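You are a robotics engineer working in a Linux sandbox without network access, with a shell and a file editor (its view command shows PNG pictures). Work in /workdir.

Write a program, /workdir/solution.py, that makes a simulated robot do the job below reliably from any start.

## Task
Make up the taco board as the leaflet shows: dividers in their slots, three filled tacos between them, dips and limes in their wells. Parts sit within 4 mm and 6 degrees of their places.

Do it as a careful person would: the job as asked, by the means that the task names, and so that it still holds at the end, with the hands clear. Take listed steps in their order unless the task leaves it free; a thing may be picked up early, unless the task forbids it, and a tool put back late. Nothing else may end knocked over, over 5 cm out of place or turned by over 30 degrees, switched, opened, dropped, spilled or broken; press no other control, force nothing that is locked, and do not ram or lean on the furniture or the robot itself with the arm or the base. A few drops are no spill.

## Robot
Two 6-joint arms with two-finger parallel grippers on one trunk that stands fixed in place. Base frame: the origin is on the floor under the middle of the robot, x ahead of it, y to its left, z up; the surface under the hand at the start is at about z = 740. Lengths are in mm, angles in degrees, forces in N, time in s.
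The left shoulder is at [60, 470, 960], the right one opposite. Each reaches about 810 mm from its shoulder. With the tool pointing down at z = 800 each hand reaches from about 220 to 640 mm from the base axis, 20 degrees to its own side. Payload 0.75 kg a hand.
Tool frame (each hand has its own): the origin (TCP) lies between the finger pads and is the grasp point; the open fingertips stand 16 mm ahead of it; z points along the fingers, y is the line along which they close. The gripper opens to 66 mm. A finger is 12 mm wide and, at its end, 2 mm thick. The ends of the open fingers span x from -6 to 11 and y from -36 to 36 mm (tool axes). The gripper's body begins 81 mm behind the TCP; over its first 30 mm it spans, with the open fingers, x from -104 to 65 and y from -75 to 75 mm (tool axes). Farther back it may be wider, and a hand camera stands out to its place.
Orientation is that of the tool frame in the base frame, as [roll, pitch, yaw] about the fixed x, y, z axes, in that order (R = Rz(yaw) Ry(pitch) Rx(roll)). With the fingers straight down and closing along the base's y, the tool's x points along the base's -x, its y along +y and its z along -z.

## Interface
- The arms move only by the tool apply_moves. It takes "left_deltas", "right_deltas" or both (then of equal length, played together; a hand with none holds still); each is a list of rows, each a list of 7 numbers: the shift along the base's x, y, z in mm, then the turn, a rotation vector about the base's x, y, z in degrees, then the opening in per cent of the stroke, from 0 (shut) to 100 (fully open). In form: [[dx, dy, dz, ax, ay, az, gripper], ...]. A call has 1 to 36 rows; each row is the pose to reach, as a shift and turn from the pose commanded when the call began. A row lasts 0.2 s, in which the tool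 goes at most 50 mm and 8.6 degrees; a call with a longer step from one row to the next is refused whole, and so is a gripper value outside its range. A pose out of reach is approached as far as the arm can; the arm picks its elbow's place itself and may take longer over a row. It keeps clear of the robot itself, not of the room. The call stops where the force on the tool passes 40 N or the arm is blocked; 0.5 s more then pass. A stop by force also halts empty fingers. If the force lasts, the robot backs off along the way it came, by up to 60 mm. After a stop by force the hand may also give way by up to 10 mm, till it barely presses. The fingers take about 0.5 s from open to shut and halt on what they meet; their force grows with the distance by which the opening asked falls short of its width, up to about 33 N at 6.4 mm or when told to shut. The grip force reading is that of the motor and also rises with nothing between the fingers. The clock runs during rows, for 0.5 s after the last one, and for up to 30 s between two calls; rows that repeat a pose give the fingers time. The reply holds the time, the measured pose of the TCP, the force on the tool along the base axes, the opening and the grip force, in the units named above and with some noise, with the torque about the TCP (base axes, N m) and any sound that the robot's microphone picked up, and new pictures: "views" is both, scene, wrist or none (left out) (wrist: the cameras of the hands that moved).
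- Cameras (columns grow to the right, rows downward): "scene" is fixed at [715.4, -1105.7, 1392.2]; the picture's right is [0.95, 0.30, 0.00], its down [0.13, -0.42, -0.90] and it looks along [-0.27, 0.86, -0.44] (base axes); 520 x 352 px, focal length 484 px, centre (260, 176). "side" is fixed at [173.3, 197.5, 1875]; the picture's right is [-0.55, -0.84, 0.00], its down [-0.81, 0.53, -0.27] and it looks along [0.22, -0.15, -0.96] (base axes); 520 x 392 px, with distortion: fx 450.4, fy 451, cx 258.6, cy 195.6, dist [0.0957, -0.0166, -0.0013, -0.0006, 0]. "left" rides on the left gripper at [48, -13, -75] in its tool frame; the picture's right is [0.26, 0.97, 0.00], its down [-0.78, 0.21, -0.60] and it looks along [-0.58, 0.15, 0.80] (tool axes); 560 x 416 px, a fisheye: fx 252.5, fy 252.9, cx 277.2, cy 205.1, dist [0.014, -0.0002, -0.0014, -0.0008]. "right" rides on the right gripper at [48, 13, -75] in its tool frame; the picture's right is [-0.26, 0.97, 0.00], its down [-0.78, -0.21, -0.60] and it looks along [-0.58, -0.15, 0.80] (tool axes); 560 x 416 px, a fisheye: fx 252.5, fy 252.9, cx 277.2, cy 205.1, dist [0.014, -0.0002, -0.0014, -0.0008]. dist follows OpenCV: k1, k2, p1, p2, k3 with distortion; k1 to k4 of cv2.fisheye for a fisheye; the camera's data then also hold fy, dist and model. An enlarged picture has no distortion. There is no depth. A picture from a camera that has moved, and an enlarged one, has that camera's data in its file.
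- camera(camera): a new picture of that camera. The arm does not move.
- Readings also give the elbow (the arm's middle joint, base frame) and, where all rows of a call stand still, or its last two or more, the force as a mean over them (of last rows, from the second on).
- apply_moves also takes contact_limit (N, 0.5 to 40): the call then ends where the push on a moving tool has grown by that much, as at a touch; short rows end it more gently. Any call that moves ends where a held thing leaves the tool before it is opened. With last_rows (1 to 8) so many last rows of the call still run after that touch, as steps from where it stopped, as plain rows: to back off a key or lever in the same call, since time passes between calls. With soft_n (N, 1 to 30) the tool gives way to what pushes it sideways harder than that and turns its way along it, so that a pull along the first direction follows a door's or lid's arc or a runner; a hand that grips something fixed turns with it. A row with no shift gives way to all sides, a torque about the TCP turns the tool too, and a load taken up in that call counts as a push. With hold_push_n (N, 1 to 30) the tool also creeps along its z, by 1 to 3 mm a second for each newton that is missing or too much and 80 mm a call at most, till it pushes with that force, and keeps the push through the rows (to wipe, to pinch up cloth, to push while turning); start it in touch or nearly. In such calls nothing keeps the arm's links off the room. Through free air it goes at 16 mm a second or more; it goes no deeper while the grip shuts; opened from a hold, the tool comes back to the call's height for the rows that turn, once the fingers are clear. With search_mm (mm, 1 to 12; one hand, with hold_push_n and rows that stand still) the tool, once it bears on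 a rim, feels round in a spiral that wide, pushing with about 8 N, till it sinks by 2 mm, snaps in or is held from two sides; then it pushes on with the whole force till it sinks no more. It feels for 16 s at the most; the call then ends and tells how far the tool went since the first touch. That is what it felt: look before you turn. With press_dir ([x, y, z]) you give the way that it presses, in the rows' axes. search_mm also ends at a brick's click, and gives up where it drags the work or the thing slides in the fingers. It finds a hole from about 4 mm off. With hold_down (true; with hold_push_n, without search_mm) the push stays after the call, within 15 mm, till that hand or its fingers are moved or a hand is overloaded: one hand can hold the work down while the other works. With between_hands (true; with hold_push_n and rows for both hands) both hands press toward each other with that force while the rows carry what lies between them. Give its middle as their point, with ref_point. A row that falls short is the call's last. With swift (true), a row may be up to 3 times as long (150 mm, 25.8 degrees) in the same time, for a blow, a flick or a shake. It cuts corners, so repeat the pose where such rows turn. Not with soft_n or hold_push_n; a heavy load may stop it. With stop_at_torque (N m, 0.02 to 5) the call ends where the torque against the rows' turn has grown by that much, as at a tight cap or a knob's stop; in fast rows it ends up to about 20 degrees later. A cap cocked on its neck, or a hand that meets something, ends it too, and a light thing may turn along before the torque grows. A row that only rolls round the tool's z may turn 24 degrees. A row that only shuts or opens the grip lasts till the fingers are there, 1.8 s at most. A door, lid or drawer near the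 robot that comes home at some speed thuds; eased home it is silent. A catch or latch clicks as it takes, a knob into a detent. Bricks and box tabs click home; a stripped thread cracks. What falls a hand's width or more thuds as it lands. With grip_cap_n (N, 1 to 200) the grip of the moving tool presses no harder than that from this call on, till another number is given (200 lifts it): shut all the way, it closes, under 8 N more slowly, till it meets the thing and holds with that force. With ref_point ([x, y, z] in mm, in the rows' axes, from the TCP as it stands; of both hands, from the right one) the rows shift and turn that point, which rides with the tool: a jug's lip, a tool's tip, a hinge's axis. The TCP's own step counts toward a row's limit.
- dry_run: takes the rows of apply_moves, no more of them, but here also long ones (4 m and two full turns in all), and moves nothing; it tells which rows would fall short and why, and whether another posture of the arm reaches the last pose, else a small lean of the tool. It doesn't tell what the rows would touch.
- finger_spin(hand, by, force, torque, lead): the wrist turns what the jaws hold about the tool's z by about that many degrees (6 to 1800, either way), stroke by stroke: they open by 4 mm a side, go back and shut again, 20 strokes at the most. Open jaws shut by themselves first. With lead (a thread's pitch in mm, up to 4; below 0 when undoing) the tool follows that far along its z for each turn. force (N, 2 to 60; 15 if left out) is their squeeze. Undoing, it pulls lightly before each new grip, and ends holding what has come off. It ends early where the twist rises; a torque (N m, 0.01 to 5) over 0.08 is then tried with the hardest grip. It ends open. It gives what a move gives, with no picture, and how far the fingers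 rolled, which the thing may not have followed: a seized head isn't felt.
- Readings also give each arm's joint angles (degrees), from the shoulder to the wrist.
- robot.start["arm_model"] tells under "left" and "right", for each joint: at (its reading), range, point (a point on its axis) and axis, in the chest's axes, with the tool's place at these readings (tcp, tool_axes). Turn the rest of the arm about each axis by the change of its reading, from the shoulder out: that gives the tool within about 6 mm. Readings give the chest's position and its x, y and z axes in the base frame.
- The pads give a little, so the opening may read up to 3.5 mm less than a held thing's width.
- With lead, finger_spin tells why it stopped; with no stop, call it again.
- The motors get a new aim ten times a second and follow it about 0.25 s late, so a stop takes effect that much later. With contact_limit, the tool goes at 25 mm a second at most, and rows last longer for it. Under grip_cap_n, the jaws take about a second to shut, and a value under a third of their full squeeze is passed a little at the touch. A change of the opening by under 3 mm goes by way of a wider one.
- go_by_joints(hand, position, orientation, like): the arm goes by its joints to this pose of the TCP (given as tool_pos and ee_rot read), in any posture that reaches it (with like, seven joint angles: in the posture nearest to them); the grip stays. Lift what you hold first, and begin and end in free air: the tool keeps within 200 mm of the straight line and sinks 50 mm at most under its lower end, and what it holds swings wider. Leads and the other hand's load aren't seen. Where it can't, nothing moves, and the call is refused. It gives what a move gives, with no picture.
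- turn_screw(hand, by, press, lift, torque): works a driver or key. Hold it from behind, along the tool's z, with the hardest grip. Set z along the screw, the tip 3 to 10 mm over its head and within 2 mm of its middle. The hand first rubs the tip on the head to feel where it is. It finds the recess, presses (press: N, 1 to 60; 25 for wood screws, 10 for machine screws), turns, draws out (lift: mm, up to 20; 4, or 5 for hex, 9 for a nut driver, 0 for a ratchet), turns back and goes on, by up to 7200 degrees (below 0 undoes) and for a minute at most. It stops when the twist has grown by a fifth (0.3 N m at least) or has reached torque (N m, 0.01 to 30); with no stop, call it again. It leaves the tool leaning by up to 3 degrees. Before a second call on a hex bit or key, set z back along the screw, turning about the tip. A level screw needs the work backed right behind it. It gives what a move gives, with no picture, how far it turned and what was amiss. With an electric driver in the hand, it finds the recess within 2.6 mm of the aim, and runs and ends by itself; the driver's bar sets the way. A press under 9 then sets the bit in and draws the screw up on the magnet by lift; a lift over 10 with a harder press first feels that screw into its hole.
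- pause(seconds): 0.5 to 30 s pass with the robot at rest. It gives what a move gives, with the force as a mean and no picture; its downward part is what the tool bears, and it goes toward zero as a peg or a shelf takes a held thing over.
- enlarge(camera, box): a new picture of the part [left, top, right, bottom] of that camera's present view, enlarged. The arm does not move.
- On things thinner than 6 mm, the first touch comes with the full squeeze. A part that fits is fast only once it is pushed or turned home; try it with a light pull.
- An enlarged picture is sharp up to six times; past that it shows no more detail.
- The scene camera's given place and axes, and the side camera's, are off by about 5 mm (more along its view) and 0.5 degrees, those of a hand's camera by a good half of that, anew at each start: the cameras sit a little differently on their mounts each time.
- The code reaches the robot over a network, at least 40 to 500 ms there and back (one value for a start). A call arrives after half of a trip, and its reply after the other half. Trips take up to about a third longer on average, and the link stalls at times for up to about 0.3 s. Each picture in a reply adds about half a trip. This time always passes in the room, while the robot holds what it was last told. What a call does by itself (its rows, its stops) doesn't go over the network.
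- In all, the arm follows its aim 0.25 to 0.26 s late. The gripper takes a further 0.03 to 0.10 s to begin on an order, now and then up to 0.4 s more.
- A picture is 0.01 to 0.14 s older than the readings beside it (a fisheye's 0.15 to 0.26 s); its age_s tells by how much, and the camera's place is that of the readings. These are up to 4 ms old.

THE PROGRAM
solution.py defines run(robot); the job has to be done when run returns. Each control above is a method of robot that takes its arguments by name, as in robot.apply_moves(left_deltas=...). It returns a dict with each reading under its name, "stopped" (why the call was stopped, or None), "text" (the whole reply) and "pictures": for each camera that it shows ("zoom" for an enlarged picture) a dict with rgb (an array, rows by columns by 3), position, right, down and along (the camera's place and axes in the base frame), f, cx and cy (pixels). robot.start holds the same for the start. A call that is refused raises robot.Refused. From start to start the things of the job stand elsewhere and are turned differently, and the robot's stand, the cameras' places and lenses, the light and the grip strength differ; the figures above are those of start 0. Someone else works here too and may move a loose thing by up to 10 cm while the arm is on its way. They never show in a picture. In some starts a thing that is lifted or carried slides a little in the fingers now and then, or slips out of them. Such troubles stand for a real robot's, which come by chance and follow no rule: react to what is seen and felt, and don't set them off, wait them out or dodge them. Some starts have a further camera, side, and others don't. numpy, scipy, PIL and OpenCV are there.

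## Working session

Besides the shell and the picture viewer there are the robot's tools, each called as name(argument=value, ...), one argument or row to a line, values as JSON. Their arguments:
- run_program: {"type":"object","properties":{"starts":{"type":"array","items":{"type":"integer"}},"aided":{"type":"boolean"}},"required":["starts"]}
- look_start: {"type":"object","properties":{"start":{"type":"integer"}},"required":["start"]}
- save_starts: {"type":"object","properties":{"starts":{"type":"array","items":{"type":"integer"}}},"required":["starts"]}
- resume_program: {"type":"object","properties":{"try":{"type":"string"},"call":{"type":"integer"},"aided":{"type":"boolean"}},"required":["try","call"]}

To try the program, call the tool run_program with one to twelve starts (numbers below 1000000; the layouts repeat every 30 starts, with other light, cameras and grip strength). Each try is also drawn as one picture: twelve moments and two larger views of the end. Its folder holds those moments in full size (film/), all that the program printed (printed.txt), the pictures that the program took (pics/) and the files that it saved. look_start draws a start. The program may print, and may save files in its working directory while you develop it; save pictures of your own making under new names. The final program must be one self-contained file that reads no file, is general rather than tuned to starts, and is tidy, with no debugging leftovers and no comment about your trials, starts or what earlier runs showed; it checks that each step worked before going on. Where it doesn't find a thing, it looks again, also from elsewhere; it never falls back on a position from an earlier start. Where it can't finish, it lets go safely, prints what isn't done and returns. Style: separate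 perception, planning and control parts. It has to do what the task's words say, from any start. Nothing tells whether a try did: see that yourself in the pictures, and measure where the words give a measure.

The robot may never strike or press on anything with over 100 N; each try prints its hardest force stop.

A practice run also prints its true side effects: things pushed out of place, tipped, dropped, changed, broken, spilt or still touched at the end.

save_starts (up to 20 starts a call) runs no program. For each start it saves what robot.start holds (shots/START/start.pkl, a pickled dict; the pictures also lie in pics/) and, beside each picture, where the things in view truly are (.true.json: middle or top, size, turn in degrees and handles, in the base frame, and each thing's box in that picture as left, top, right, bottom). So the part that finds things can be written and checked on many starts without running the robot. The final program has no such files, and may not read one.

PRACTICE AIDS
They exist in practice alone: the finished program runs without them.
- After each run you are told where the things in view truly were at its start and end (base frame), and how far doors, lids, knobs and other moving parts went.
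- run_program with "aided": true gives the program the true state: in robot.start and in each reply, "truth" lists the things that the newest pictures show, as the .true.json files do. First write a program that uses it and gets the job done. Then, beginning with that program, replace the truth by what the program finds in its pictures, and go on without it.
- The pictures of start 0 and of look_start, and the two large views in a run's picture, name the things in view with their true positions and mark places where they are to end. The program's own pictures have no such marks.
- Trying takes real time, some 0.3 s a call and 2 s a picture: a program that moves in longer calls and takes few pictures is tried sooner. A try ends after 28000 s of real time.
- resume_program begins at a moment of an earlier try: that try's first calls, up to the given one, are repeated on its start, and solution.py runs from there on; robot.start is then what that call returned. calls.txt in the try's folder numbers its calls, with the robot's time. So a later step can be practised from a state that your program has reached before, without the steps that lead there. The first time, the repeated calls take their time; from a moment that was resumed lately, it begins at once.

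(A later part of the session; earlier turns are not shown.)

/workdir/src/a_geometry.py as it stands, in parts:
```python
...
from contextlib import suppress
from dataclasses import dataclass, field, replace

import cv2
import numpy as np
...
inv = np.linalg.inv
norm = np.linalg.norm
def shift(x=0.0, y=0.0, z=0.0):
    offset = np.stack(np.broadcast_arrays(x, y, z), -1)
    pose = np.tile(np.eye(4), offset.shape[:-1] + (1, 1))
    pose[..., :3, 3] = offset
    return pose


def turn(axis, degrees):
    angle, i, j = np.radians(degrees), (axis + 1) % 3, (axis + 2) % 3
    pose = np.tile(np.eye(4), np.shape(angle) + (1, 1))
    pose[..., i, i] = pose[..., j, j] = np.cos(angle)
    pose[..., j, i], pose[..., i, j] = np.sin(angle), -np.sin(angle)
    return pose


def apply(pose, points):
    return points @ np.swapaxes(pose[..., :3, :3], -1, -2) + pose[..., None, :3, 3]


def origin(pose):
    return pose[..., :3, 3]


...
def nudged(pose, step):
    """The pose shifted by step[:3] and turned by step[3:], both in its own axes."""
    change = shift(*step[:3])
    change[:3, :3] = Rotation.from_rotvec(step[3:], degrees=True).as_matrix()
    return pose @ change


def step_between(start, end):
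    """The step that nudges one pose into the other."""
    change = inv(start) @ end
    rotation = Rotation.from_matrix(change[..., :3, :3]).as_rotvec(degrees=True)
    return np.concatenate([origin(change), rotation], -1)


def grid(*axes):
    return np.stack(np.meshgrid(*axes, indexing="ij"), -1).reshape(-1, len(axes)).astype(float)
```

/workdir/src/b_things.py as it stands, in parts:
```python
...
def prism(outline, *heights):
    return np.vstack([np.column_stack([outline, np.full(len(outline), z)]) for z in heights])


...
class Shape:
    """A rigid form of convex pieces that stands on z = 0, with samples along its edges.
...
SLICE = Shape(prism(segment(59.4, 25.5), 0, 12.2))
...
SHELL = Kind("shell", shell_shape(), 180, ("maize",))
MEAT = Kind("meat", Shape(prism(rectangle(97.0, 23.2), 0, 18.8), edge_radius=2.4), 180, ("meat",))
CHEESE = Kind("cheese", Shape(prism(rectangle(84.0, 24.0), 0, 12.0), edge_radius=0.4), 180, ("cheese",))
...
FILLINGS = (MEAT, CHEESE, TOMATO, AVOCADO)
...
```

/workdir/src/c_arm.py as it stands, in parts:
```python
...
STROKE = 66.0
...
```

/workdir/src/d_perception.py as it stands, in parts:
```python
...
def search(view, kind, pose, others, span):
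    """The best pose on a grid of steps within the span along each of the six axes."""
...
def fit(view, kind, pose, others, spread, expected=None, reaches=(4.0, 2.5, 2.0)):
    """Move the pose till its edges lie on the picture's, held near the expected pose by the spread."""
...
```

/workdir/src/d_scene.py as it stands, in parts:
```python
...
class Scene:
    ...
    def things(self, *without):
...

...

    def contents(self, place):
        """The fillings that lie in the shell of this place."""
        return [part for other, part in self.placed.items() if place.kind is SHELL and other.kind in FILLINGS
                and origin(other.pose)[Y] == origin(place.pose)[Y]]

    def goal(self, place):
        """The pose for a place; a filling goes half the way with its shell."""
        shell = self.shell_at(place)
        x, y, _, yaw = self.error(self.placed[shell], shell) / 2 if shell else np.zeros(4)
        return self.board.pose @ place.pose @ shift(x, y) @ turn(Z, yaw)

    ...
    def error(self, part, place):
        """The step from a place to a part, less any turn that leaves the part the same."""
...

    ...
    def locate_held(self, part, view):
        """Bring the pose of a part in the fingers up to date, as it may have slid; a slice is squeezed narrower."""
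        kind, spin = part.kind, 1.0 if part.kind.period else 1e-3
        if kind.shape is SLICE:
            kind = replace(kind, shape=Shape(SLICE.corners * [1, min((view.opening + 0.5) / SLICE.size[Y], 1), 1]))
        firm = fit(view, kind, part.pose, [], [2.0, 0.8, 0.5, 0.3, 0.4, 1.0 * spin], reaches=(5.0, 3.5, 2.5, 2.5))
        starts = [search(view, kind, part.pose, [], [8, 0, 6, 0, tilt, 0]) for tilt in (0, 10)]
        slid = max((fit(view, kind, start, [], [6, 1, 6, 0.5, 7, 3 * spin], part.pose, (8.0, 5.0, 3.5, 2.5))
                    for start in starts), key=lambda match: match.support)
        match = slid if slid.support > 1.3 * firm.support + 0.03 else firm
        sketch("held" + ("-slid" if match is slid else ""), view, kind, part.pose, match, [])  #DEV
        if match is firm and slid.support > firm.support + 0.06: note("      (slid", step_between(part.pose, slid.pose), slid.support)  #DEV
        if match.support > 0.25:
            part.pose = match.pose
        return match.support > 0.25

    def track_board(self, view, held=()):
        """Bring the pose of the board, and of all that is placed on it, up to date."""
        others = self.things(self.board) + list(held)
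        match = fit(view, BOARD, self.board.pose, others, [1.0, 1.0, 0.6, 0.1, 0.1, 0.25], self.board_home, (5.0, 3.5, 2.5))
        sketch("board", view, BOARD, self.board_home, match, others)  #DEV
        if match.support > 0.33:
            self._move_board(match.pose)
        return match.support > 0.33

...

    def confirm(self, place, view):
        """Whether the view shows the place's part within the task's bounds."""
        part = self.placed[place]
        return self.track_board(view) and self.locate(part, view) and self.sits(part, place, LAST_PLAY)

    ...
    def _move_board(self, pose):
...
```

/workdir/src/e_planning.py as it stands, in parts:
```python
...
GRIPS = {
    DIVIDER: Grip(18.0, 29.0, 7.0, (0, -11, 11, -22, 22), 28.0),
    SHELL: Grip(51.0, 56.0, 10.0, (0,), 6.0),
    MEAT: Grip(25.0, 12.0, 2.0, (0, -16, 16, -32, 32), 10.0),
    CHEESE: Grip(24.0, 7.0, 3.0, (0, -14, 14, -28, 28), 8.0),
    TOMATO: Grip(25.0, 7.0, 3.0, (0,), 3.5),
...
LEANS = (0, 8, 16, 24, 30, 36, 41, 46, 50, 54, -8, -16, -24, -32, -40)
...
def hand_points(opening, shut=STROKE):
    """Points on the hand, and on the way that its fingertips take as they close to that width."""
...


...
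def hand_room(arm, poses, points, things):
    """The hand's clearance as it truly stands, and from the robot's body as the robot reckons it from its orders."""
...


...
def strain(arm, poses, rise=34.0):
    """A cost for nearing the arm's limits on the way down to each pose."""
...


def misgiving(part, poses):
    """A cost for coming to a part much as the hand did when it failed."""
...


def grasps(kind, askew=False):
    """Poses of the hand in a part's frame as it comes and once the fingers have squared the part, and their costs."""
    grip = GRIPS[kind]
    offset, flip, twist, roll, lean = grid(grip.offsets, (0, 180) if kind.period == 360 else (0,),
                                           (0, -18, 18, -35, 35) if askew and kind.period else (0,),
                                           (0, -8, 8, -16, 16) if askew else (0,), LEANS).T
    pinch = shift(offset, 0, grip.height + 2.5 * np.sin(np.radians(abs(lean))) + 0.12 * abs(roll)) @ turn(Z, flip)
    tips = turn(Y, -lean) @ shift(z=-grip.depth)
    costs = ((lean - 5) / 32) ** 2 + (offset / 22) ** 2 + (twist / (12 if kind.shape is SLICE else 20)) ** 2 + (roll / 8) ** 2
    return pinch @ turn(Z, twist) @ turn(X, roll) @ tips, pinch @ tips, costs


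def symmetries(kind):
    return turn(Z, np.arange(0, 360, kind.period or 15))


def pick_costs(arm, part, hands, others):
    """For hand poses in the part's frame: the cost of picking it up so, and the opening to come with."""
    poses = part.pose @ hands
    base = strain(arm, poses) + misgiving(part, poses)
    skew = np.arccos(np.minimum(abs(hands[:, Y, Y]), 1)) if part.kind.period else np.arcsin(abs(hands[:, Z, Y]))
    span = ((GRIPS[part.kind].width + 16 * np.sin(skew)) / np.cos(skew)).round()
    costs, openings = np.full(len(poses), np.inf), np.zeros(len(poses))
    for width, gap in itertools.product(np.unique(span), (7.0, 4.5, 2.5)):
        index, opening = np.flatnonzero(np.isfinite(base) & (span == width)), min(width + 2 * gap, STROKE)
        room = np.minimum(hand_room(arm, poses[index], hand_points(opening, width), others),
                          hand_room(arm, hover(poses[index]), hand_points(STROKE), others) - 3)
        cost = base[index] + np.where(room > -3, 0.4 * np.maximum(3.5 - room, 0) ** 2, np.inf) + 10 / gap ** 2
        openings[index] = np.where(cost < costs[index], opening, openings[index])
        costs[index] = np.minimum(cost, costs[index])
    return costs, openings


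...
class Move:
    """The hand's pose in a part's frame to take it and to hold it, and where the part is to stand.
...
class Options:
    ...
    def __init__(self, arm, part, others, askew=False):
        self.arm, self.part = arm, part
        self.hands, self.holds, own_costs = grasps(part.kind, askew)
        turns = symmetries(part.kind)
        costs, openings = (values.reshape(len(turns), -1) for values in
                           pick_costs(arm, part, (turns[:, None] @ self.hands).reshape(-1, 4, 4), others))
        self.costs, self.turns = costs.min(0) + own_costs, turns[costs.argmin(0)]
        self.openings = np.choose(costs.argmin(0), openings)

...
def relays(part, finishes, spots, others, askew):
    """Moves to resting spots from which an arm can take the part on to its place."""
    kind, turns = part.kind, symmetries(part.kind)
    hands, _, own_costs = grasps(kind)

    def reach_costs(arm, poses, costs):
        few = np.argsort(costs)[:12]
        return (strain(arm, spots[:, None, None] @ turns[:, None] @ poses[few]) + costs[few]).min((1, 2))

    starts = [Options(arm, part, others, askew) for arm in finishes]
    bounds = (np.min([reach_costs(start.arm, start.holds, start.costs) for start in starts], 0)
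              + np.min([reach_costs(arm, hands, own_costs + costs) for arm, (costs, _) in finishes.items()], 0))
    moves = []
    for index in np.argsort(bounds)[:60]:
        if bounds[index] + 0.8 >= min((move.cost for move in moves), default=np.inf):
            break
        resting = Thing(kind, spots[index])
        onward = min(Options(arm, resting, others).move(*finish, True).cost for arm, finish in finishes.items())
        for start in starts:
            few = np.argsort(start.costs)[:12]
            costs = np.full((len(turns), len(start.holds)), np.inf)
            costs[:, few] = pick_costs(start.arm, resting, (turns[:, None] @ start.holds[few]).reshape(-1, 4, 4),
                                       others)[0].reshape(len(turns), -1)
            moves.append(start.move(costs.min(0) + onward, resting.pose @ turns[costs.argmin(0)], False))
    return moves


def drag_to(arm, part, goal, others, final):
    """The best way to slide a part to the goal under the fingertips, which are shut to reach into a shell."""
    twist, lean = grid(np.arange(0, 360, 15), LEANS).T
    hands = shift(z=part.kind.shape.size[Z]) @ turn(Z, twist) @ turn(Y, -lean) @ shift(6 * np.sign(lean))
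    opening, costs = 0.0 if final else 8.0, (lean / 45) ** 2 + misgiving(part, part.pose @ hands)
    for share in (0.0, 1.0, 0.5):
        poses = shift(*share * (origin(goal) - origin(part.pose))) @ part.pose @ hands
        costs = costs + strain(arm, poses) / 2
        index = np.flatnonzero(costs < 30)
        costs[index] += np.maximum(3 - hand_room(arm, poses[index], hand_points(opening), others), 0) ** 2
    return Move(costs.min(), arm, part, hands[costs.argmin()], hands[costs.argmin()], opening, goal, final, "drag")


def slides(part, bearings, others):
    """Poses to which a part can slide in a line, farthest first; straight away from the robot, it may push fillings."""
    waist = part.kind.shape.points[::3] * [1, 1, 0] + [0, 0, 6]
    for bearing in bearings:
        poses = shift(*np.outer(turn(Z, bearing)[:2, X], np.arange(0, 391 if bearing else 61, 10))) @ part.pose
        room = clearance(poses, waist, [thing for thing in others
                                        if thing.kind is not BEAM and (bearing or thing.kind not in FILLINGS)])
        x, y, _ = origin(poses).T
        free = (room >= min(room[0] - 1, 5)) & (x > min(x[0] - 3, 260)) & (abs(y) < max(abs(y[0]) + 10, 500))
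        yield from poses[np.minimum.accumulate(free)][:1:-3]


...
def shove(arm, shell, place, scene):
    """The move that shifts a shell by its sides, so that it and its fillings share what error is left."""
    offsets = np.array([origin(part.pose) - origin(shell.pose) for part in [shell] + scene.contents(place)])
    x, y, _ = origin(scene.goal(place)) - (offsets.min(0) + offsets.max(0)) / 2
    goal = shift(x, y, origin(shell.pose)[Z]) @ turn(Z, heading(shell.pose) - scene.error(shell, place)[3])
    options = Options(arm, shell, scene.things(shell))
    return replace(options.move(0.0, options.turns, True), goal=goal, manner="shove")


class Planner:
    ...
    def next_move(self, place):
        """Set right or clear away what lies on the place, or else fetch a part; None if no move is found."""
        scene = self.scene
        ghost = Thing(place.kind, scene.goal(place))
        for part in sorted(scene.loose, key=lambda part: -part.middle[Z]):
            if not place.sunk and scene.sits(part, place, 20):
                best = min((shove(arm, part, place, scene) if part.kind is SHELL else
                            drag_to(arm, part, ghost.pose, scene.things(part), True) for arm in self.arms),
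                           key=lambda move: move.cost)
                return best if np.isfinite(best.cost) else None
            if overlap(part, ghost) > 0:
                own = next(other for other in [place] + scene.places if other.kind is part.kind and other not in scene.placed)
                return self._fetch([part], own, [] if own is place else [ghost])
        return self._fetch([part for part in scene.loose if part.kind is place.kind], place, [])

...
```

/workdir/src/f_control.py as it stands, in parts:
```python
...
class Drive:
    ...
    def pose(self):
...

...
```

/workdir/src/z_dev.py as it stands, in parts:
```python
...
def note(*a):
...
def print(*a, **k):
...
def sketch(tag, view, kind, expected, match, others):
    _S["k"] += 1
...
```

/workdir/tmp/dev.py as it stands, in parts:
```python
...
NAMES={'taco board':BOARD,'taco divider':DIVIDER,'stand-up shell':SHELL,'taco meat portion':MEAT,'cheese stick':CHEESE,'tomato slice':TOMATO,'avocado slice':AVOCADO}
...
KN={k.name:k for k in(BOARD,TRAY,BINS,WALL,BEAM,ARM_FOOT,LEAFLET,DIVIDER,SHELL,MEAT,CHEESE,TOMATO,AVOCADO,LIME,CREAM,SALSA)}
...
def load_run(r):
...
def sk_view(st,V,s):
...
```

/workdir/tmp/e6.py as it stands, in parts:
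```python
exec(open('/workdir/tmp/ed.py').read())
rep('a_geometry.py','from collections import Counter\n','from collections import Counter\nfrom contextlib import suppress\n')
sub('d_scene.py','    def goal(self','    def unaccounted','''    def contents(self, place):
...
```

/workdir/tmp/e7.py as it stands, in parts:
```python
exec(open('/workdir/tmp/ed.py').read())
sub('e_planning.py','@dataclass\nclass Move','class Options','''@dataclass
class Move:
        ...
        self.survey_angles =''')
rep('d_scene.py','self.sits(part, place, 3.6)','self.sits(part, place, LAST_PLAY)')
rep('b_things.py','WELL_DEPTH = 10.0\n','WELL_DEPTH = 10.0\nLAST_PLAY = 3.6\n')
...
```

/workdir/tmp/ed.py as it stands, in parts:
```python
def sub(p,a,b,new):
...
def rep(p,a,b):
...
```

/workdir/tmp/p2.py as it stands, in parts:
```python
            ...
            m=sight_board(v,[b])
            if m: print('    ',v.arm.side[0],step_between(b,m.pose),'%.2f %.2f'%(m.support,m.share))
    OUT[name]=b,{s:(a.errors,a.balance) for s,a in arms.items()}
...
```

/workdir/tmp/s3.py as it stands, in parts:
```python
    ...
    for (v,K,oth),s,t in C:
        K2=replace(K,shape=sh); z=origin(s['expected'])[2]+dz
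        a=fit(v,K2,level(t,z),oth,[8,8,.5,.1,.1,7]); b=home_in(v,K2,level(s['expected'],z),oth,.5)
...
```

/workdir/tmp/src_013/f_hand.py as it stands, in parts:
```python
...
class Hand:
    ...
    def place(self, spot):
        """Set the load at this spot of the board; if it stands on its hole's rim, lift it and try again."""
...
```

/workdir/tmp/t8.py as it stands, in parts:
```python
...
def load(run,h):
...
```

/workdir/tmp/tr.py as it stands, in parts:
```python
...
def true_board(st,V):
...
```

View /workdir/tmp/a.png

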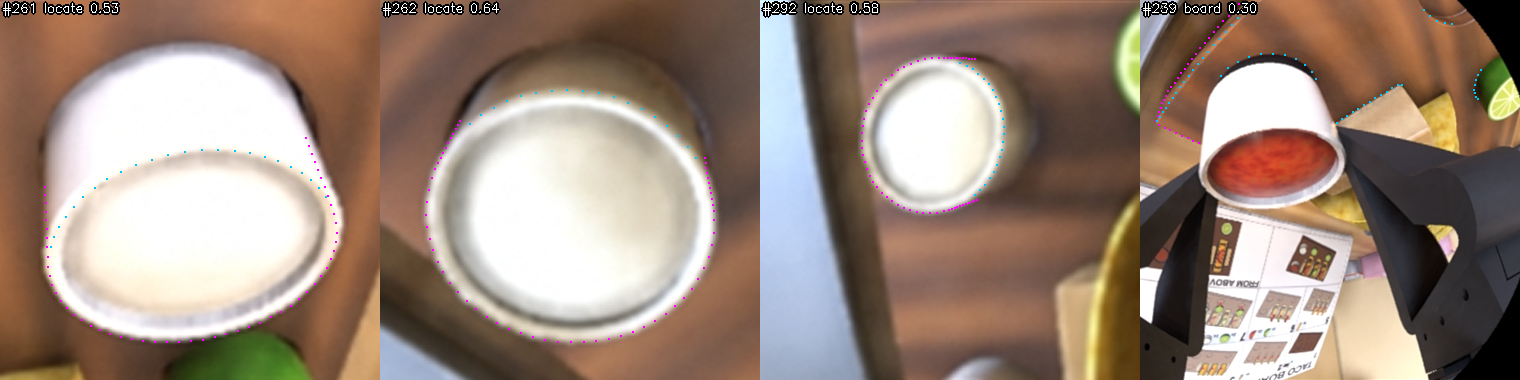

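View /workdir/runs/019_start57/film.png

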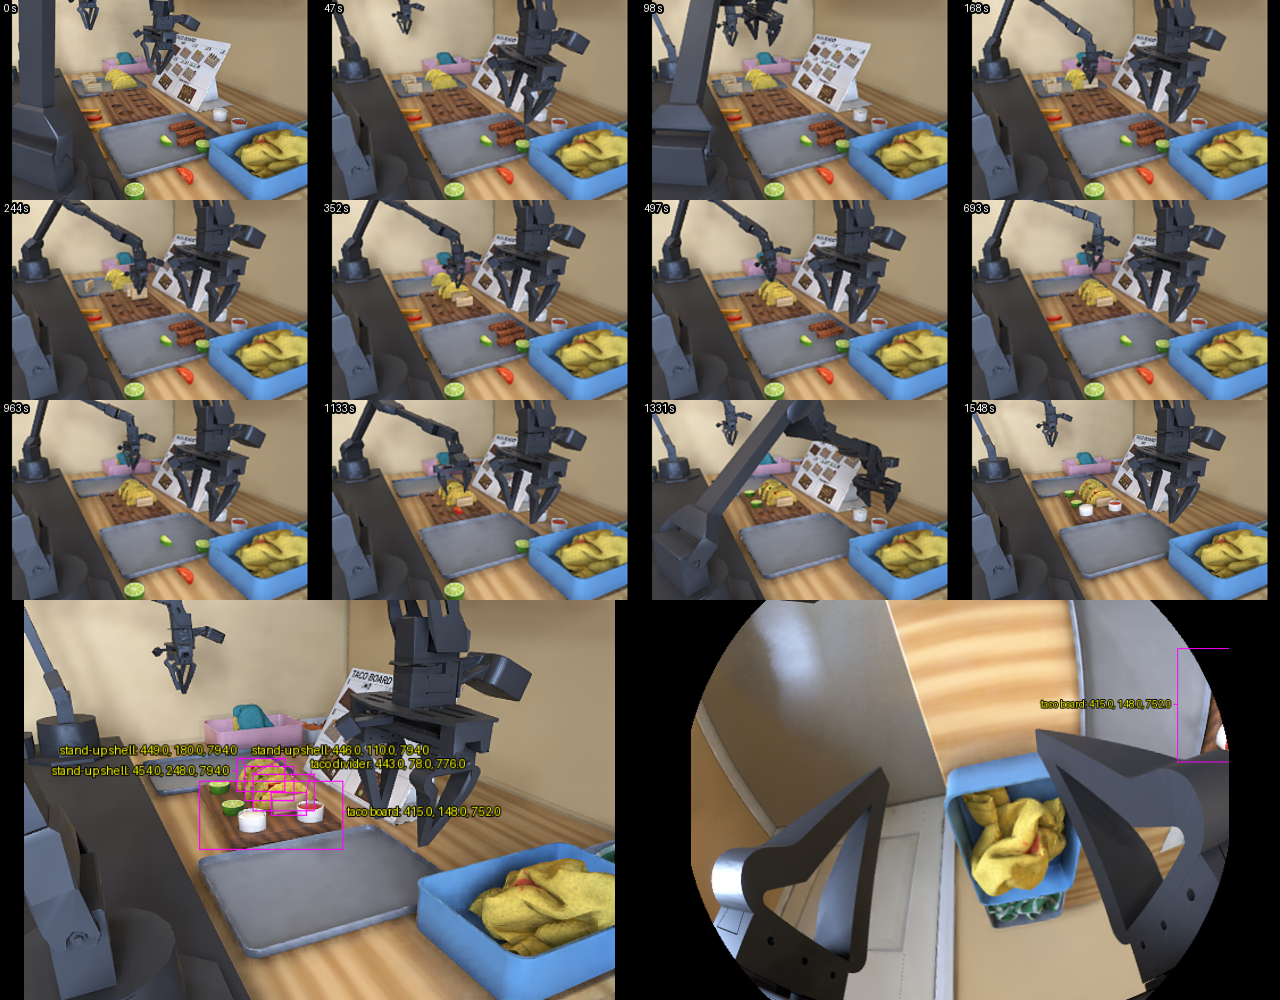

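```bash
cd /workdir && export OMP_NUM_THREADS=1 && cat > tmp/s7.py <<'E'
from tr import *
C=[]
for d in sorted(glob.glob('runs/019*')+glob.glob('runs/016*')):
    st,V,S=load_run(d[5:]); B=true_board(st,V); mini={q:st[q] for q in st if q.endswith(('pos','rot'))}|{'pictures':{a:{b:c for b,c in p.items() if b!='rgb'} for a,p in st['pictures'].items()}}
    for k,s in S.items():
        if 'held' in s['tag'] and k+1 in S and S[k+1]['tag']=='board':
            b=S[k+1]['pose']; K=KN[s['kind']]; mid=apply(B@inv(b)@s['pose'],np.array([[0,0,K.shape.size[2]/2]]))[0]
            T=[t for t in V[s['n']]['truth'] if NAMES.get(t['name']) is K and norm(np.array(t['centre'])-mid)<22]
            C.append((s,{s['n']:V[s['n']]},mini,b,B,d[6:8]+d[-2:],T[0] if T else None))
pickle.dump(C,open('tmp/held.pkl','wb')); print(len(C),sum(c[-1] is not None for c in C))
E
python3 tmp/s7.py; cat > tmp/s8.py <<'E'
from tr import *
np.set_printoptions(precision=1)
for s,V,st,b,B,r,t in pickle.load(open('tmp/held.pkl','rb')):
    v,kind,oth=sk_view(st,V,s); pose=s['expected']; spin=1.0 if kind.period else 1e-3
    if kind.shape is SLICE: kind = replace(kind, shape=Shape(SLICE.corners * [1, min((v.opening + 0.5) / SLICE.size[Y], 1), 1]))
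    firm = fit(v, kind, pose, [], [2.0, 0.8, 0.5, 0.3, 0.4, 1.0 * spin], reaches=(5.0, 3.5, 2.5, 2.5))
    starts = [search(v, kind, pose, [], [8, 0, 6, 0, tilt, 0]) for tilt in (0, 10)]
    slid = max((fit(v, kind, start, [], [6, 1, 6, 0.5, 7, 3 * spin], pose, (8.0, 5.0, 3.5, 2.5)) for start in starts), key=lambda match: match.support)
    e=lambda m:(apply(inv(b)@m.pose,np.array([[0,0,kind.shape.size[2]/2]]))-apply(inv(B),np.array([t['centre']])))[0] if t else np.zeros(3)
    if slid.support>firm.support+.055 or abs(e(firm)[0])>2.5 or (t and t['tilt']>2):
        print(r,s['k'],kind.name[:4],'%.2f %.2f'%(firm.support,slid.support),step_between(pose,slid.pose)[[0,2,4]],*((e(firm)[[0,2]],e(slid)[[0,2]],'tilt',t['tilt']) if t else ()))
E
python3 tmp/s8.py | sed -e 's/  */ /g; s/\[ /[/g'
```

```text
676 534
1632 51 shel 0.59 0.68 [0.1 -2.2 -1.6] [-0.9 0.4] [-1.4 -0.5] tilt 0
1632 53 shel 0.66 0.73 [0.3 -1.3 -2.2] [-1. 0.1] [-1.4 -0.3] tilt 1
1632 78 meat 0.46 0.53 [0.1 -1.5 -1.1] [-0.4 0.4] [-0.4 -0.4] tilt 0
1632 93 meat 0.44 0.50 [-1.9 -1.3 -0.6] [-1.6 1.1] [-0.4 -0.2] tilt 0
1632 191 toma 0.50 0.75 [3. -1.6 0.8]
1632 214 lime 0.44 0.51 [1.3 -3.7 -2.1]
1632 216 lime 0.42 0.54 [1.2 -3.5 -2.2]
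1632 222 lime 0.17 0.41 [-2.9 -8.8 2.7]
1632 224 lime 0.15 0.38 [-0.9 -5.5 2.8]
1632 230 lime 0.18 0.39 [-3.1 -9.5 3.2]
1632 232 lime 0.17 0.39 [0.9 -5.2 -3.2]
1632 238 lime 0.15 0.41 [3.9 -9.3 -11. ]
1632 240 lime 0.15 0.45 [0.4 -5.2 -1.8]
1632 246 lime 0.28 0.58 [-3.6 0. -0.3]
1632 248 lime 0.16 0.64 [1.5 -4.5 -2.2]
1632 256 lime 0.21 0.57 [0.1 -9.2 0. ]
1632 258 lime 0.21 0.55 [0.5 -5.9 -0.6]
1632 264 sals 0.42 0.50 [-2.9 3.3 -1.5]
1632 272 crea 0.50 0.73 [-0.1 3.4 -0.7]
1633 11 divi 0.63 0.69 [-0.1 1.6 -0. ] [0.9 -1.4] [0.8 -0.5] tilt 0
1633 78 meat 0.44 0.50 [1.5 0.8 -1.3] [2.2 -1.3] [0.8 -0.2] tilt 0
1633 95 meat 0.32 0.54 [6.2 -6.2 1.2] [0.7 2.9] [6.1 -2.8] tilt 3
1633 98 meat 0.52 0.51 [-0.3 0.1 0.2] [5.9 -3.4] [5.7 -3.3] tilt 2
1633 159 toma 0.56 0.62 [0.2 0.5 1.5]
1633 162 toma 0.49 0.56 [-0.6 1.5 4.4]
1633 189 toma 0.46 0.66 [0.7 -3.1 0.4] [-0. 2.9] [0.9 0.1] tilt 1
1633 192 toma 0.58 0.65 [0.9 -1.5 1.1] [0.2 2. ] [0.7 1.3] tilt 0
1633 206 lime 0.58 0.68 [1. -1.8 0.6]
1633 208 lime 0.60 0.69 [1.5 -1.6 0.5]
1633 216 lime 0.36 0.58 [-0.5 -5.2 1.8]
1633 218 lime 0.39 0.59 [0.1 -4.9 0.6]
1633 224 lime 0.20 0.58 [3.4 -11.4 0.3]
1633 226 lime 0.23 0.63 [2.1 -6.4 -0.2]
1633 272 crea 0.35 0.67 [0. -7.8 -3.2]
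1634 3 divi 0.35 0.65 [-2. -5.9 5.2] [0.5 5.9] [0. -0.3] tilt 5
1634 15 divi 0.43 0.78 [2.2 0.7 -5.4] [1.6 -0.4] [0.2 -0.2] tilt 6
1634 17 divi 0.47 0.79 [1.6 0.8 -5.6] [1.3 -0.1] [-0.5 0.4] tilt 6
1634 19 divi 0.48 0.77 [0.7 0.6 -6.4] [2.2 -0.9] [0.1 -0.4] tilt 7
1634 21 divi 0.47 0.80 [0.2 0.7 -6.2] [1.5 -0.8] [-0.5 -0.4] tilt 7
1634 23 divi 0.25 0.80 [-1.2 -1.6 -5.2] [2. 2.9] [-0.9 1.7] tilt 8
1634 25 divi 0.50 0.79 [0.1 0.7 -4.9] [0.9 0.8] [-0.7 1.4] tilt 8
1634 27 divi 0.63 0.76 [4.3 -0.5 -8. ] [-2.7 0.2] [-0.2 -0.4] tilt 9
1634 29 divi 0.63 0.68 [-0. 3.1 0.2] [-3. 0.4] [-2.9 3.6] tilt 9
1634 31 divi 0.64 0.66 [-0.4 0.4 0.6] [-2.8 0.3] [-2.8 0.7] tilt 9
1634 33 divi 0.65 0.70 [0.3 3. -0.2] [-2.5 0.3] [-2.4 3.2] tilt 9
1634 35 divi 0.67 0.66 [-0.3 0.2 0.4] [-2.8 0.2] [-2.8 0.5] tilt 9
1634 76 shel 0.43 0.72 [1.8 3.3 -3.6] [1.1 -2.4] [-0.8 0.6] tilt 2
1634 84 shel 0.44 0.71 [-0. 3.3 -1.8] [0.4 -3.4] [-1.1 0.1] tilt 0
1634 123 meat 0.40 0.47 [-0.9 0.5 -0.4] [0.1 -0.4] [1. 0.] tilt 0
1637 7 divi 0.49 0.65 [0. 2.7 -3.9] [-0.2 -1.4] [-1.7 1.6] tilt 7
1637 9 divi 0.46 0.66 [-0.3 -0.3 -3.6] [-1.3 -1.9] [-2.5 -2.1] tilt 9
1637 27 divi 0.44 0.72 [1.4 1.6 -5.3] [1.2 -1.4] [-0.7 0.3] tilt 6
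1637 53 shel 0.59 0.59 [-0.3 -1.1 1. ] [-2.6 1.3] [-2.8 1.2] tilt 0
1637 69 shel 0.53 0.58 [0. -1.4 -2.1] [0.5 0.4] [0. 0.] tilt 0
1637 92 meat 0.38 0.44 [3.5 -0.9 -0.3] [0.9 -1.1] [4. -2.1] tilt 1
1637 133 chee 0.74 0.75 [3. -0.1 -0.1] [3.8 -0.9] [4.1 -0.9] tilt 0
1637 136 chee 0.76 0.78 [-1.4 0.3 0.2] [5.1 -0.5] [3.5 -0.1] tilt 0
1637 206 toma 0.59 0.65 [-0.9 1.8 2. ] [1. 0.3] [-0. 1.8] tilt 0
1639 3 divi 0.51 0.63 [-1.8 -2.4 2. ] [-1.2 2.2] [-1.1 0.3] tilt 3
1639 5 divi 0.61 0.66 [-0.5 -1. 1. ] [-0.7 2.6] [-0.6 2. ] tilt 3
1639 25 divi 0.72 0.80 [0.5 1.2 0.5] [0.7 -0.3] [0.2 0.6] tilt 0
1642 7 divi 0.37 0.75 [2.5 1.3 -6.9] [-1.2 -1.3] [-0.7 -0.1] tilt 7
1642 9 divi 0.36 0.77 [4.4 1.4 -9.2] [-0.4 -1.6] [-0.1 -0.4] tilt 9
1642 11 divi 0.32 0.73 [1.8 2.7 -6.3] [-0.7 -1.4] [-1. 1.1] tilt 9
1642 57 shel 0.61 0.68 [0.6 -2.1 -2.2] [-0.7 0.9] [-1.6 -0.2] tilt 0
1642 114 chee 0.46 0.73 [0.4 -3.4 2.6] [0.2 3.3] [0.6 -0.1] tilt 2
1642 146 chee 0.55 0.73 [0.7 -2.1 2.3] [2.3 1.2] [2.8 -0.8] tilt 3
1642 149 chee 0.47 0.66 [-2.5 -0.5 2.9] [1.8 0.3] [0.6 -0.5] tilt 4
1642 168 toma 0.57 0.70 [1.1 -2.1 -1.8] [1.8 -0.2] [2.1 -1.7] tilt 0
1642 212 lime 0.44 0.72 [-2.3 -0.5 -1.5]
1642 214 lime 0.27 0.60 [2.2 -4.9 -2. ]
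1642 220 lime 0.45 0.54 [0.1 -1.6 -1.1]
1642 230 lime 0.25 0.52 [-1. 6. -0.]
1642 235 lime 0.23 0.49 [-1.4 0.8 -1. ]
1642 237 lime 0.26 0.51 [-0.4 1.3 -0.2]
1642 243 lime 0.28 0.39 [-1.5 -3.6 3. ]
1642 245 lime 0.30 0.39 [-0.6 -3.5 2.1]
1642 247 lime 0.25 0.42 [-1.1 -3. 3.3]
1642 249 lime 0.25 0.57 [-2. -4.8 6.5]
1642 251 lime 0.19 0.56 [-1.9 -4.9 8.4]
1642 253 lime 0.20 0.53 [-0.3 -6. 3.7]
1649 110 chee 0.62 0.71 [0.3 1. 1.5] [0.3 -0.3] [0.2 0.2] tilt 1
1649 125 chee 0.68 0.80 [0.1 1. 1.3] [0.3 0. ] [0.1 0.7] tilt 0
1649 136 chee 0.47 0.63 [2.4 0.3 0.5] [-0.4 -0.1] [2.8 -0.5] tilt 0
1649 192 lime 0.32 0.52 [8.2 -0.6 0.4]
1649 204 lime 0.30 0.64 [0.6 -3.9 -0.7]
1649 210 lime 0.17 0.53 [4.2 -11. -0. ]
1649 212 lime 0.31 0.56 [1.7 -4.9 -0.8]
1649 218 lime 0.19 0.36 [1.4 -4.7 1.9]
1649 220 lime 0.22 0.39 [-1.7 -3.7 6.4]
1649 222 lime 0.32 0.43 [-1.8 -2.8 5.8]
1649 224 lime 0.30 0.48 [-1.1 -3.3 5.1]
1657 76 meat 0.37 0.45 [0.1 1. 1.8] [-0.2 -0.7] [0.5 0. ] tilt 0
1657 88 meat 0.41 0.47 [0.3 1. 1.1] [1.3 -2.1] [1.2 -1.3] tilt 0
1657 114 chee 0.64 0.70 [-0. 1.4 -0.8] [0. 0.2] [-0. 0.8] tilt 0
1657 117 chee 0.64 0.74 [0.2 1. -1.6] [0.6 0.7] [0.6 1.4] tilt 0
1690 11 divi 0.53 0.68 [-0.6 -3. 1.7] [0.5 3.3] [0.7 0.5] tilt 2
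1690 100 chee 0.67 0.75 [-0.5 1.8 0.8] [1. 0.6] [0.9 1.2] tilt 1
1690 189 toma 0.49 0.56 [0.5 -1.5 -2.4]
1690 203 avoc 0.59 0.67 [0.4 1.1 -4.6] [0.9 -0.2] [0.3 0.6] tilt 0
1690 222 toma 0.32 0.69 [5.1 -4.8 0.4] [-2.6 1.7] [2.7 -2.2] tilt 0
1690 277 crea 0.51 0.67 [-0.6 2.3 -0.8]
1690 279 crea 0.52 0.64 [-1.1 1.9 -1.7]
1691 108 chee 0.66 0.72 [-0.5 1.3 1.4] [-0.8 -1.5] [-0.8 -1.2] tilt 0
1691 138 chee 0.75 0.81 [0.3 1.6 0.8] [-0.1 -0.3] [-0.2 0.4] tilt 1
1691 168 avoc 0.60 0.64 [-1.9 1.9 0.4] [2.7 -1.3] [1.6 -0.3] tilt 0
1933 12 divi 0.67 0.73 [-0.2 1.7 -0.2] [0.8 -0.4] [0.6 0.4] tilt 0
1933 20 divi 0.33 0.57 [-3.1 -5. 6.1] [1.6 8.2] [1.2 3.4] tilt 6
1933 22 divi 0.57 0.71 [0.4 -2.8 -0.2] [-0.2 2.9] [0.2 0.3] tilt 1
1933 87 meat 0.52 0.60 [-0.6 -1.3 1.4] [0.9 -0.4] [1. -1.4] tilt 0
1933 98 meat 0.35 0.52 [2.4 -2.3 0.5] [0. 1.7] [1.5 -0.1] tilt 1
1933 181 avoc 0.55 0.67 [-2.5 0.1 0.1] [0.4 0.7] [0. 0.9] tilt 0
1933 197 toma 0.58 0.64 [0.5 -2.4 0.4] [0.8 1.3] [1.8 -0.1] tilt 1
1933 215 lime 0.44 0.52 [-0.9 -1.1 1.9]
1933 217 lime 0.43 0.58 [-0.4 -0.7 1.7]
1934 16 divi 0.55 0.75 [1.1 0.5 -3.2] [0.3 -0.6] [-0. -0.5] tilt 4
1934 48 shel 0.65 0.71 [0.1 -2.3 -1.7] [-0.6 0.9] [-1.2 0.2] tilt 0
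1934 57 shel 0.63 0.70 [1.1 -2.4 -2.3] [0. 1.1] [-0.9 0.5] tilt 1
1934 73 meat 0.46 0.52 [1.8 2.4 -0.9] [3. -1.4] [1.4 0.2] tilt 0
1934 85 meat 0.52 0.52 [0.9 0.7 -0.2] [4.6 -1.7] [3.3 -1.1] tilt 0
1934 88 meat 0.54 0.53 [1.1 0.6 -0.1] [5.4 -2. ] [4.2 -1.5] tilt 0
1934 167 chee 0.65 0.71 [-0.1 2.1 0. ] [0.9 0.1] [0.1 0.7] tilt 1
1934 183 chee 0.76 0.82 [0.8 2. -0.7] [0.2 -0.8] [0.1 0. ] tilt 0
1934 199 chee 0.72 0.80 [0.1 2. -0.3] [0.4 -0.4] [0.2 0.6] tilt 0
1934 219 toma 0.47 0.54 [-1.1 0.9 1. ] [1.3 -0.4] [0.5 0.5] tilt 0
1934 230 avoc 0.72 0.73 [2. 1.1 -0.5] [3.2 -1.4] [3. -1.2] tilt 0
1934 233 avoc 0.69 0.69 [-0.5 0.3 0.4] [3.1 -1.7] [2.7 -1.4] tilt 1
1934 274 lime 0.46 0.54 [-0.7 -1.3 1.3]
1934 281 lime 0.44 0.56 [-0.4 0.6 0.2]
1934 283 lime 0.48 0.54 [0.2 -0.3 -0.3]
1934 296 sals 0.58 0.64 [0.5 1.1 -0.2]
1937 16 divi 0.43 0.70 [1. 1.9 -5.2] [1.3 -1.6] [-0.3 0.4] tilt 7
1937 18 divi 0.30 0.58 [-3.3 -2.8 1.5] [-0.5 -0.5] [-2.8 -3.1] tilt 8
1937 67 shel 0.53 0.60 [0.1 -1.4 -2.2] [0.7 0.8] [0.2 0.4] tilt 0
1937 94 meat 0.46 0.44 [-0.4 0.4 0.4] [2.9 -1.4] [1.3 -0.7] tilt 1
1937 137 chee 0.80 0.79 [3.5 -0.5 -0.1] [3.4 -1.2] [4.3 -1.5] tilt 0
1937 140 chee 0.70 0.64 [0.3 -0.3 -0.2] [3.1 -1.3] [3.1 -1.3] tilt 0
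1937 183 avoc 0.60 0.69 [0.5 1.5 1.5] [1.9 -0.3] [1.4 0.7] tilt 0
1939 23 divi 0.71 0.81 [0.6 1.5 0.7] [0.7 -0.8] [0.2 0.2] tilt 0
1939 33 divi 0.41 0.70 [-0.5 -5. 0.5] [0.2 4.2] [1.1 -0.9] tilt 0
1939 37 divi 0.46 0.70 [1.4 -2.9 -2.3] [-0.4 2.9] [0.9 0. ] tilt 1
1939 60 shel 0.45 0.62 [-4.1 -3.5 4.1] [-4. 3.2] [-3.3 -1.4] tilt 0
1939 62 shel 0.69 0.70 [0. 0.3 0.3] [-2.6 -0.8] [-2.6 -0.9] tilt 4
1939 79 meat 0.44 0.52 [-0.9 -1.2 -1.1] [-1.7 1.3] [-0.5 0.8] tilt 1
1939 82 meat 0.44 0.52 [-0.7 0.2 -1.4] [-0.2 1.4] [-0. 1.8] tilt 0
1939 110 meat 0.39 0.45 [-0.3 1.7 0.4] [0. -1.3] [0.5 -0.3] tilt 1
1939 147 chee 0.64 0.75 [1.5 -1.9 -0.1] [-0.6 1.2] [0. 0.4] tilt 1
1939 159 chee 0.52 0.76 [-2.6 -0.6 -1.1] [1.6 -0.5] [2.6 -0.2] tilt 2
1939 174 toma 0.24 0.62 [2.6 -3.6 3.3]
1939 177 toma 0.56 0.62 [0.1 0.1 2.6]
1939 199 avoc 0.50 0.60 [2.2 -2.1 0.9] [-0.4 0.8] [0.2 -0.4] tilt 1
1939 221 toma 0.56 0.65 [4.3 -2.1 -0.6] [-2.3 1.9] [1.3 0. ] tilt 0
1939 224 toma 0.55 0.64 [3.2 -1.8 -0.4] [-2.5 2.1] [0.3 0.6] tilt 0
1939 257 sals 0.49 0.62 [0.1 2.7 -0.5]
1939 266 crea 0.63 0.69 [-0.8 2.1 1.9]
1942 29 divi 0.45 0.68 [-1.4 -3. 2.6] [-0.5 3.3] [-0. 0.6] tilt 3
1942 49 shel 0.43 0.68 [0.8 6.4 -1.9] [-0.5 -5.6] [-1. -0.1] tilt 0
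1942 68 meat 0.52 0.59 [-0.5 -1.2 0.7] [-0.1 -0.5] [0.6 -1.6] tilt 0
1942 147 chee 0.47 0.62 [0.4 1.5 4.9] [0.8 -2.1] [-1.7 -0.9] tilt 0
1942 150 chee 0.48 0.66 [1.8 0.9 3.9] [0.7 -1.2] [-1.2 -0.6] tilt 0
1942 210 lime 0.14 0.63 [2.8 4.4 0.5]
1942 219 lime 0.23 0.52 [-1.2 3.9 3.6]
1942 227 sals 0.44 0.56 [0. 2.4 -0.5]
1942 238 crea 0.60 0.70 [-0.3 2.9 -0.6]
1949 7 divi 0.41 0.72 [2.3 0.9 -6.1] [-1.1 -1.5] [-0.9 -0.7] tilt 6
1957 123 chee 0.68 0.75 [0.2 0.8 -1.3] [0.5 0.2] [0.5 0.7] tilt 0
1957 132 chee 0.56 0.66 [0.4 -0.6 -2.7] [0.6 -0.3] [0.7 -1.8] tilt 1
1957 135 chee 0.65 0.72 [-0.3 1. 1.2] [0.8 0.2] [0.8 0.8] tilt 1
1957 151 chee 0.61 0.68 [0.4 1.8 -0.3] [1. 0.3] [1. 1.] tilt 0
1957 178 avoc 0.30 0.58 [-2.9 0.3 1.5] [4.6 -0.7] [1.3 -0.4] tilt 0
1957 238 sals 0.17 0.59 [-5.3 5.3 2. ]
1957 243 sals 0.39 0.55 [-4.4 5.1 1.8]
1957 248 sals 0.42 0.52 [-4.7 5.1 1.4]
1957 250 sals 0.48 0.54 [-2.3 3.6 1.5]
1957 256 crea 0.32 0.70 [-1.5 4.1 -1.7]
1990 7 divi 0.32 0.69 [2.6 1.4 -7. ] [0. -1.1] [-0.1 0.5] tilt 8
1990 9 divi 0.56 0.60 [-1.7 -1.3 -0.9] [-2.4 -1.1] [-2.4 -2.3] tilt 8
1990 11 divi 0.60 0.61 [-0.5 1.1 0.2] [-2. -0.3] [-2. 0.6] tilt 9
1990 13 divi 0.57 0.57 [-0. 1. 0.] [-2.3 -0.6] [-2.3 0.5] tilt 9
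1990 15 divi 0.54 0.53 [-0.2 0.9 0.2] [-2.8 -0.4] [-2.8 0.6] tilt 9
1990 17 divi 0.60 0.63 [0.3 1. -0.4] [-2.4 -0.8] [-2.4 -0. ] tilt 9
1990 19 divi 0.55 0.55 [-0.3 0.9 0.4] [-2.6 -1.1] [-2.6 -0.2] tilt 9
1990 35 divi 0.56 0.69 [-0.9 -3.3 1.9] [0.1 3.2] [0.4 0.2] tilt 1
1990 119 meat 0.41 0.49 [-1.4 1.4 0.3] [1.1 -0.3] [-0.4 0.5] tilt 0
1990 196 avoc 0.34 0.47 [-1.4 0.4 0.3] [1.6 -0.9] [0.1 -0.2] tilt 0
1990 209 toma 0.65 0.83 [-1.1 -2.3 -0.7] [-0.7 1.5] [-0.8 -0.4] tilt 1
1990 212 toma 0.65 0.76 [-0.2 -1.3 -1.4] [-0.8 0.9] [-0.9 -0. ] tilt 1
1990 220 lime 0.57 0.63 [-0.2 -0.5 0.4]
1990 222 lime 0.56 0.63 [-0. -0.4 0.2]
1990 231 lime 0.50 0.56 [0.8 -1.1 -0.4]
1990 250 crea 0.20 0.63 [0.7 2.4 -0.8]
```

```bash
cd /workdir && export OMP_NUM_THREADS=1 && cp -r src tmp/src_019 && cat src/a_geometry.py | sed -n '1,84p' | grep -n "^def \|^import\|^from" | cut -c1-110 && python3 - <<'E'
import sys; sys.path.insert(0,'tmp')
from ed import *
# ---- scene
rep('d_scene.py','slid.support > 1.3 * firm.support + 0.03','slid.support > firm.support + 0.07')
rep('d_scene.py','''        if match is firm and slid.support > firm.support + 0.06: note("      (slid", step_between(part.pose, slid.pose), slid.support)  #DEV\n''','')
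rep('d_scene.py','''        if match.support > 0.33:
            self._move_board(match.pose)
        return match.support > 0.33''','''        if match.support > 0.26:
            self._move_board(match.pose)
        return match.support > 0.26''')
sub('d_scene.py','    def contents(self, place):','    def goal(','''    def layers(self, place):
        """The places and parts of the fillings that lie in the same taco as this place."""
        return {other: part for other, part in self.placed.items()
                if other.kind in FILLINGS and np.array_equal(origin(other.pose)[:2], origin(place.pose)[:2])}

''')
rep('d_scene.py','''    def confirm(self''','''    def track_layers(self, place, view):
        """Track the fillings that lie half hidden under the one of this place."""
        for part in self.layers(place).values():
            others = self.things(part)
            start = search(view, part.kind, part.pose, others, [5, 4, 0, 0, 0, 3])
            match = fit(view, part.kind, start, others, [3, 3, 0.4, 0.1, 0.1, 2], part.pose, (3.5, 2.5, 2.0))
            sketch("layer", view, part.kind, part.pose, match, others)  #DEV
            if match.support > 0.35 and match.share > 0.25:
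                part.pose = shift(z=origin(part.pose)[Z] - origin(match.pose)[Z]) @ match.pose

    def confirm(self''')
# ---- planning
sub('e_planning.py','def grasps(kind','def symmetries','''@cache
def grasps(kind, askew=False):
    """The hand's poses in a part's frame as it comes and once it has squared the part, the widths to span, and costs."""
    grip, (length, _, height) = GRIPS[kind], kind.shape.size
    offsets, twists, rolls, lifts = grip.offsets, (0,), (0,), (0,)
    if askew:
        offsets += (8 - length / 2, length / 2 - 8) if kind in (MEAT, CHEESE) else ()
        twists += (-18, 18, -35, 35, -48, 48) if kind.period else ()
        rolls += (-8, 8, -16, 16)
        lifts += (4,) if kind is MEAT else ()
    offset, flip, twist, roll, lift, lean = grid(offsets, (0, 180)[:1 + (kind.period == 360)], twists, rolls, lifts, LEANS).T
    pinch = shift(offset, 0, grip.height + lift + 2.5 * np.sin(np.radians(abs(lean))) + 0.12 * abs(roll)) @ turn(Z, flip)
    tips = turn(Y, -lean) @ shift(z=-grip.depth)
    hands, spans = pinch @ turn(Z, twist) @ turn(X, roll) @ tips, np.full(len(lean), grip.width)
    costs = (((lean - 5) / 32) ** 2 + (offset / 22) ** 2 + (twist / (12 if kind.shape is SLICE else 22)) ** 2
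             + (roll / 8) ** 2 + lift / 3)
    if askew and kind.period:
        x, y, z = np.moveaxis(apply(inv(hands), prism(kind.shape.points[::3, :2], height - 1, height - 6)), -1, 0)
        between = (z > 0) & (abs(x) < 6 + 0.36 * z)
        low, high = np.where(between, y, 0).min(1), np.where(between, y, 0).max(1)
        hands, spans = hands @ shift(y=(low + high) / 2), np.maximum(2 * np.ceil((high - low) / 2), grip.width)
    usable = spans <= STROKE - 5
    return hands[usable], (pinch @ tips)[usable], spans[usable], costs[usable]


''')
sub('e_planning.py','def pick_costs','    costs, openings = np.full','''def pick_costs(arm, part, hands, spans, others):
    """For hand poses in the part's frame: the cost of picking it up so, and the opening to come with."""
    poses = part.pose @ hands
    base = strain(arm, poses) + misgiving(part, poses)
''')
rep('e_planning.py','''itertools.product(np.unique(span), (7.0, 4.5, 2.5)):
        index, opening = np.flatnonzero(np.isfinite(base) & (span == width)), min(width + 2 * gap, STROKE)''','''itertools.product(np.unique(spans), (7.0, 4.5, 2.5)):
        index, opening = np.flatnonzero(np.isfinite(base) & (spans == width)), min(width + 2 * gap, STROKE)''')
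rep('e_planning.py','np.inf) + 10 / gap ** 2','np.inf) + 40 / (opening - width) ** 2')
rep('e_planning.py','''        self.hands, self.holds, own_costs = grasps(part.kind, askew)
        turns = symmetries(part.kind)
        costs, openings = (values.reshape(len(turns), -1) for values in
                           pick_costs(arm, part, (turns[:, None] @ self.hands).reshape(-1, 4, 4), others))''','''        self.hands, self.holds, spans, own_costs = grasps(part.kind, askew)
        turns = symmetries(part.kind)
        costs, openings = (values.reshape(len(turns), -1) for values in pick_costs(
            arm, part, (turns[:, None] @ self.hands).reshape(-1, 4, 4), np.tile(spans, len(turns)), others))''')
rep('e_planning.py','hands, _, own_costs = grasps(kind)','hands, *_, own_costs = grasps(kind)')
rep('e_planning.py','''                                       others)[0].reshape(len(turns), -1)''','''                                       GRIPS[kind].width, others)[0].reshape(len(turns), -1)''')
sub('e_planning.py','def drag_to','def slides','''def drag_to(arm, part, goal, others, final, lever=0.0):
    """The best way to slide a part to the goal under the fingertips, which are shut to reach into a shell."""
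    twist, lean = grid(np.arange(0, 360, 15), LEANS).T
    hands = shift(lever, 0, part.kind.shape.size[Z]) @ turn(Z, twist) @ turn(Y, -lean) @ shift(6 * np.sign(lean))
    opening, costs = 0.0 if final else 8.0, (lean / 45) ** 2 + misgiving(part, part.pose @ hands)
    for share in (0.0, 1.0, 0.5):
        poses = nudged(part.pose, share * step_between(part.pose, goal)) @ hands
        costs = costs + strain(arm, poses) / 2
        index = np.flatnonzero(costs < 30)
        costs[index] += np.maximum(3 - hand_room(arm, poses[index], hand_points(opening), others), 0) ** 2
    return Move(costs.min(), arm, part, hands[costs.argmin()], hands[costs.argmin()], opening, goal, final, "drag")


def nudge_goal(part, place, scene):
    """Where to drag a filling so that it and the layers that go along with it share the error, and where to press it.

    A filling that lies askew is swung about one end instead.
    """
    x, y, _, yaw = scene.error(part, place)
    if abs(yaw) > 4.0:
        end = np.copysign(part.kind.shape.size[X] / 2, -y * yaw) * np.sign(part.pose[:3, X] @ scene.board.pose[:3, X])
        return part.pose @ shift(end) @ turn(Z, -np.clip(0.6 * yaw, -5, 5)) @ shift(-end), -0.6 * end
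    errors = np.array([[x, y]] + [scene.error(layer, its_place)[:2] for its_place, layer in scene.layers(place).items()])
    shares = np.array([[1.0]] + [[0.4 if layer.kind is MEAT else 0.9] for layer in scene.layers(place).values()])
    ways = grid(*[np.arange(-20, 20.1, 0.5)] * 2)
    way = ways[np.argmin((norm(errors + shares * ways[:, None], axis=2) ** 4).sum(1) + 0.3 * norm(ways, axis=1))]
    return shift(*scene.board.pose[:2, :2] @ way) @ part.pose, 0.0


''')
rep('e_planning.py','[shell] + scene.contents(place)]','[shell, *scene.layers(place).values()]]')
rep('e_planning.py','''                best = min((shove(arm, part, place, scene) if part.kind is SHELL else
                            drag_to(arm, part, ghost.pose, scene.things(part), True) for arm in self.arms),''','''                goal, lever = nudge_goal(part, place, scene)
                best = min((shove(arm, part, place, scene) if part.kind is SHELL else
                            drag_to(arm, part, goal, scene.things(part), True, lever) for arm in self.arms),''')
rep('a_geometry.py','from dataclasses import dataclass, field, replace\n','from dataclasses import dataclass, field, replace\nfrom functools import cache\n')
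E
sed -n '1,30p' src/a_geometry.py; sed -n '/^def step_between/,/^def heading/p' src/a_geometry.py
```

```text
7:import itertools
8:from collections import Counter
9:from contextlib import suppress
10:from dataclasses import dataclass, field, replace
12:import cv2
13:import numpy as np
14:from scipy.optimize import least_squares
15:from scipy.spatial import ConvexHull
16:from scipy.spatial.transform import Rotation
27:def shift(x=0.0, y=0.0, z=0.0):
34:def turn(axis, degrees):
42:def apply(pose, points):
46:def origin(pose):
50:def heading(pose):
54:def level(pose, height):
59:def unit(vectors):
63:def wrap(degrees, period=360.0):
67:def nudged(pose, step):
74:def step_between(start, end):
81:def grid(*axes):
"""Make up the taco board as the leaflet shows.

Parts of this file: geometry, models of the things and the arms, perception,
planning, control, and the job itself.  Lengths are in mm and angles in degrees;
a pose is a 4 x 4 matrix in the robot's base frame.
"""
import itertools
from collections import Counter
from contextlib import suppress
from dataclasses import dataclass, field, replace
from functools import cache

import cv2
import numpy as np
from scipy.optimize import least_squares
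from scipy.spatial import ConvexHull
from scipy.spatial.transform import Rotation

# =============================================================================
# Geometry
# =============================================================================

X, Y, Z = range(3)
inv = np.linalg.inv
norm = np.linalg.norm


def shift(x=0.0, y=0.0, z=0.0):
    offset = np.stack(np.broadcast_arrays(x, y, z), -1)
    pose = np.tile(np.eye(4), offset.shape[:-1] + (1, 1))
def step_between(start, end):
    """The step that nudges one pose into the other."""
    change = inv(start) @ end
    rotation = Rotation.from_matrix(change[..., :3, :3]).as_rotvec(degrees=True)
    return np.concatenate([origin(change), rotation], -1)


def grid(*axes):
    return np.stack(np.meshgrid(*axes, indexing="ij"), -1).reshape(-1, len(axes)).astype(float)
```

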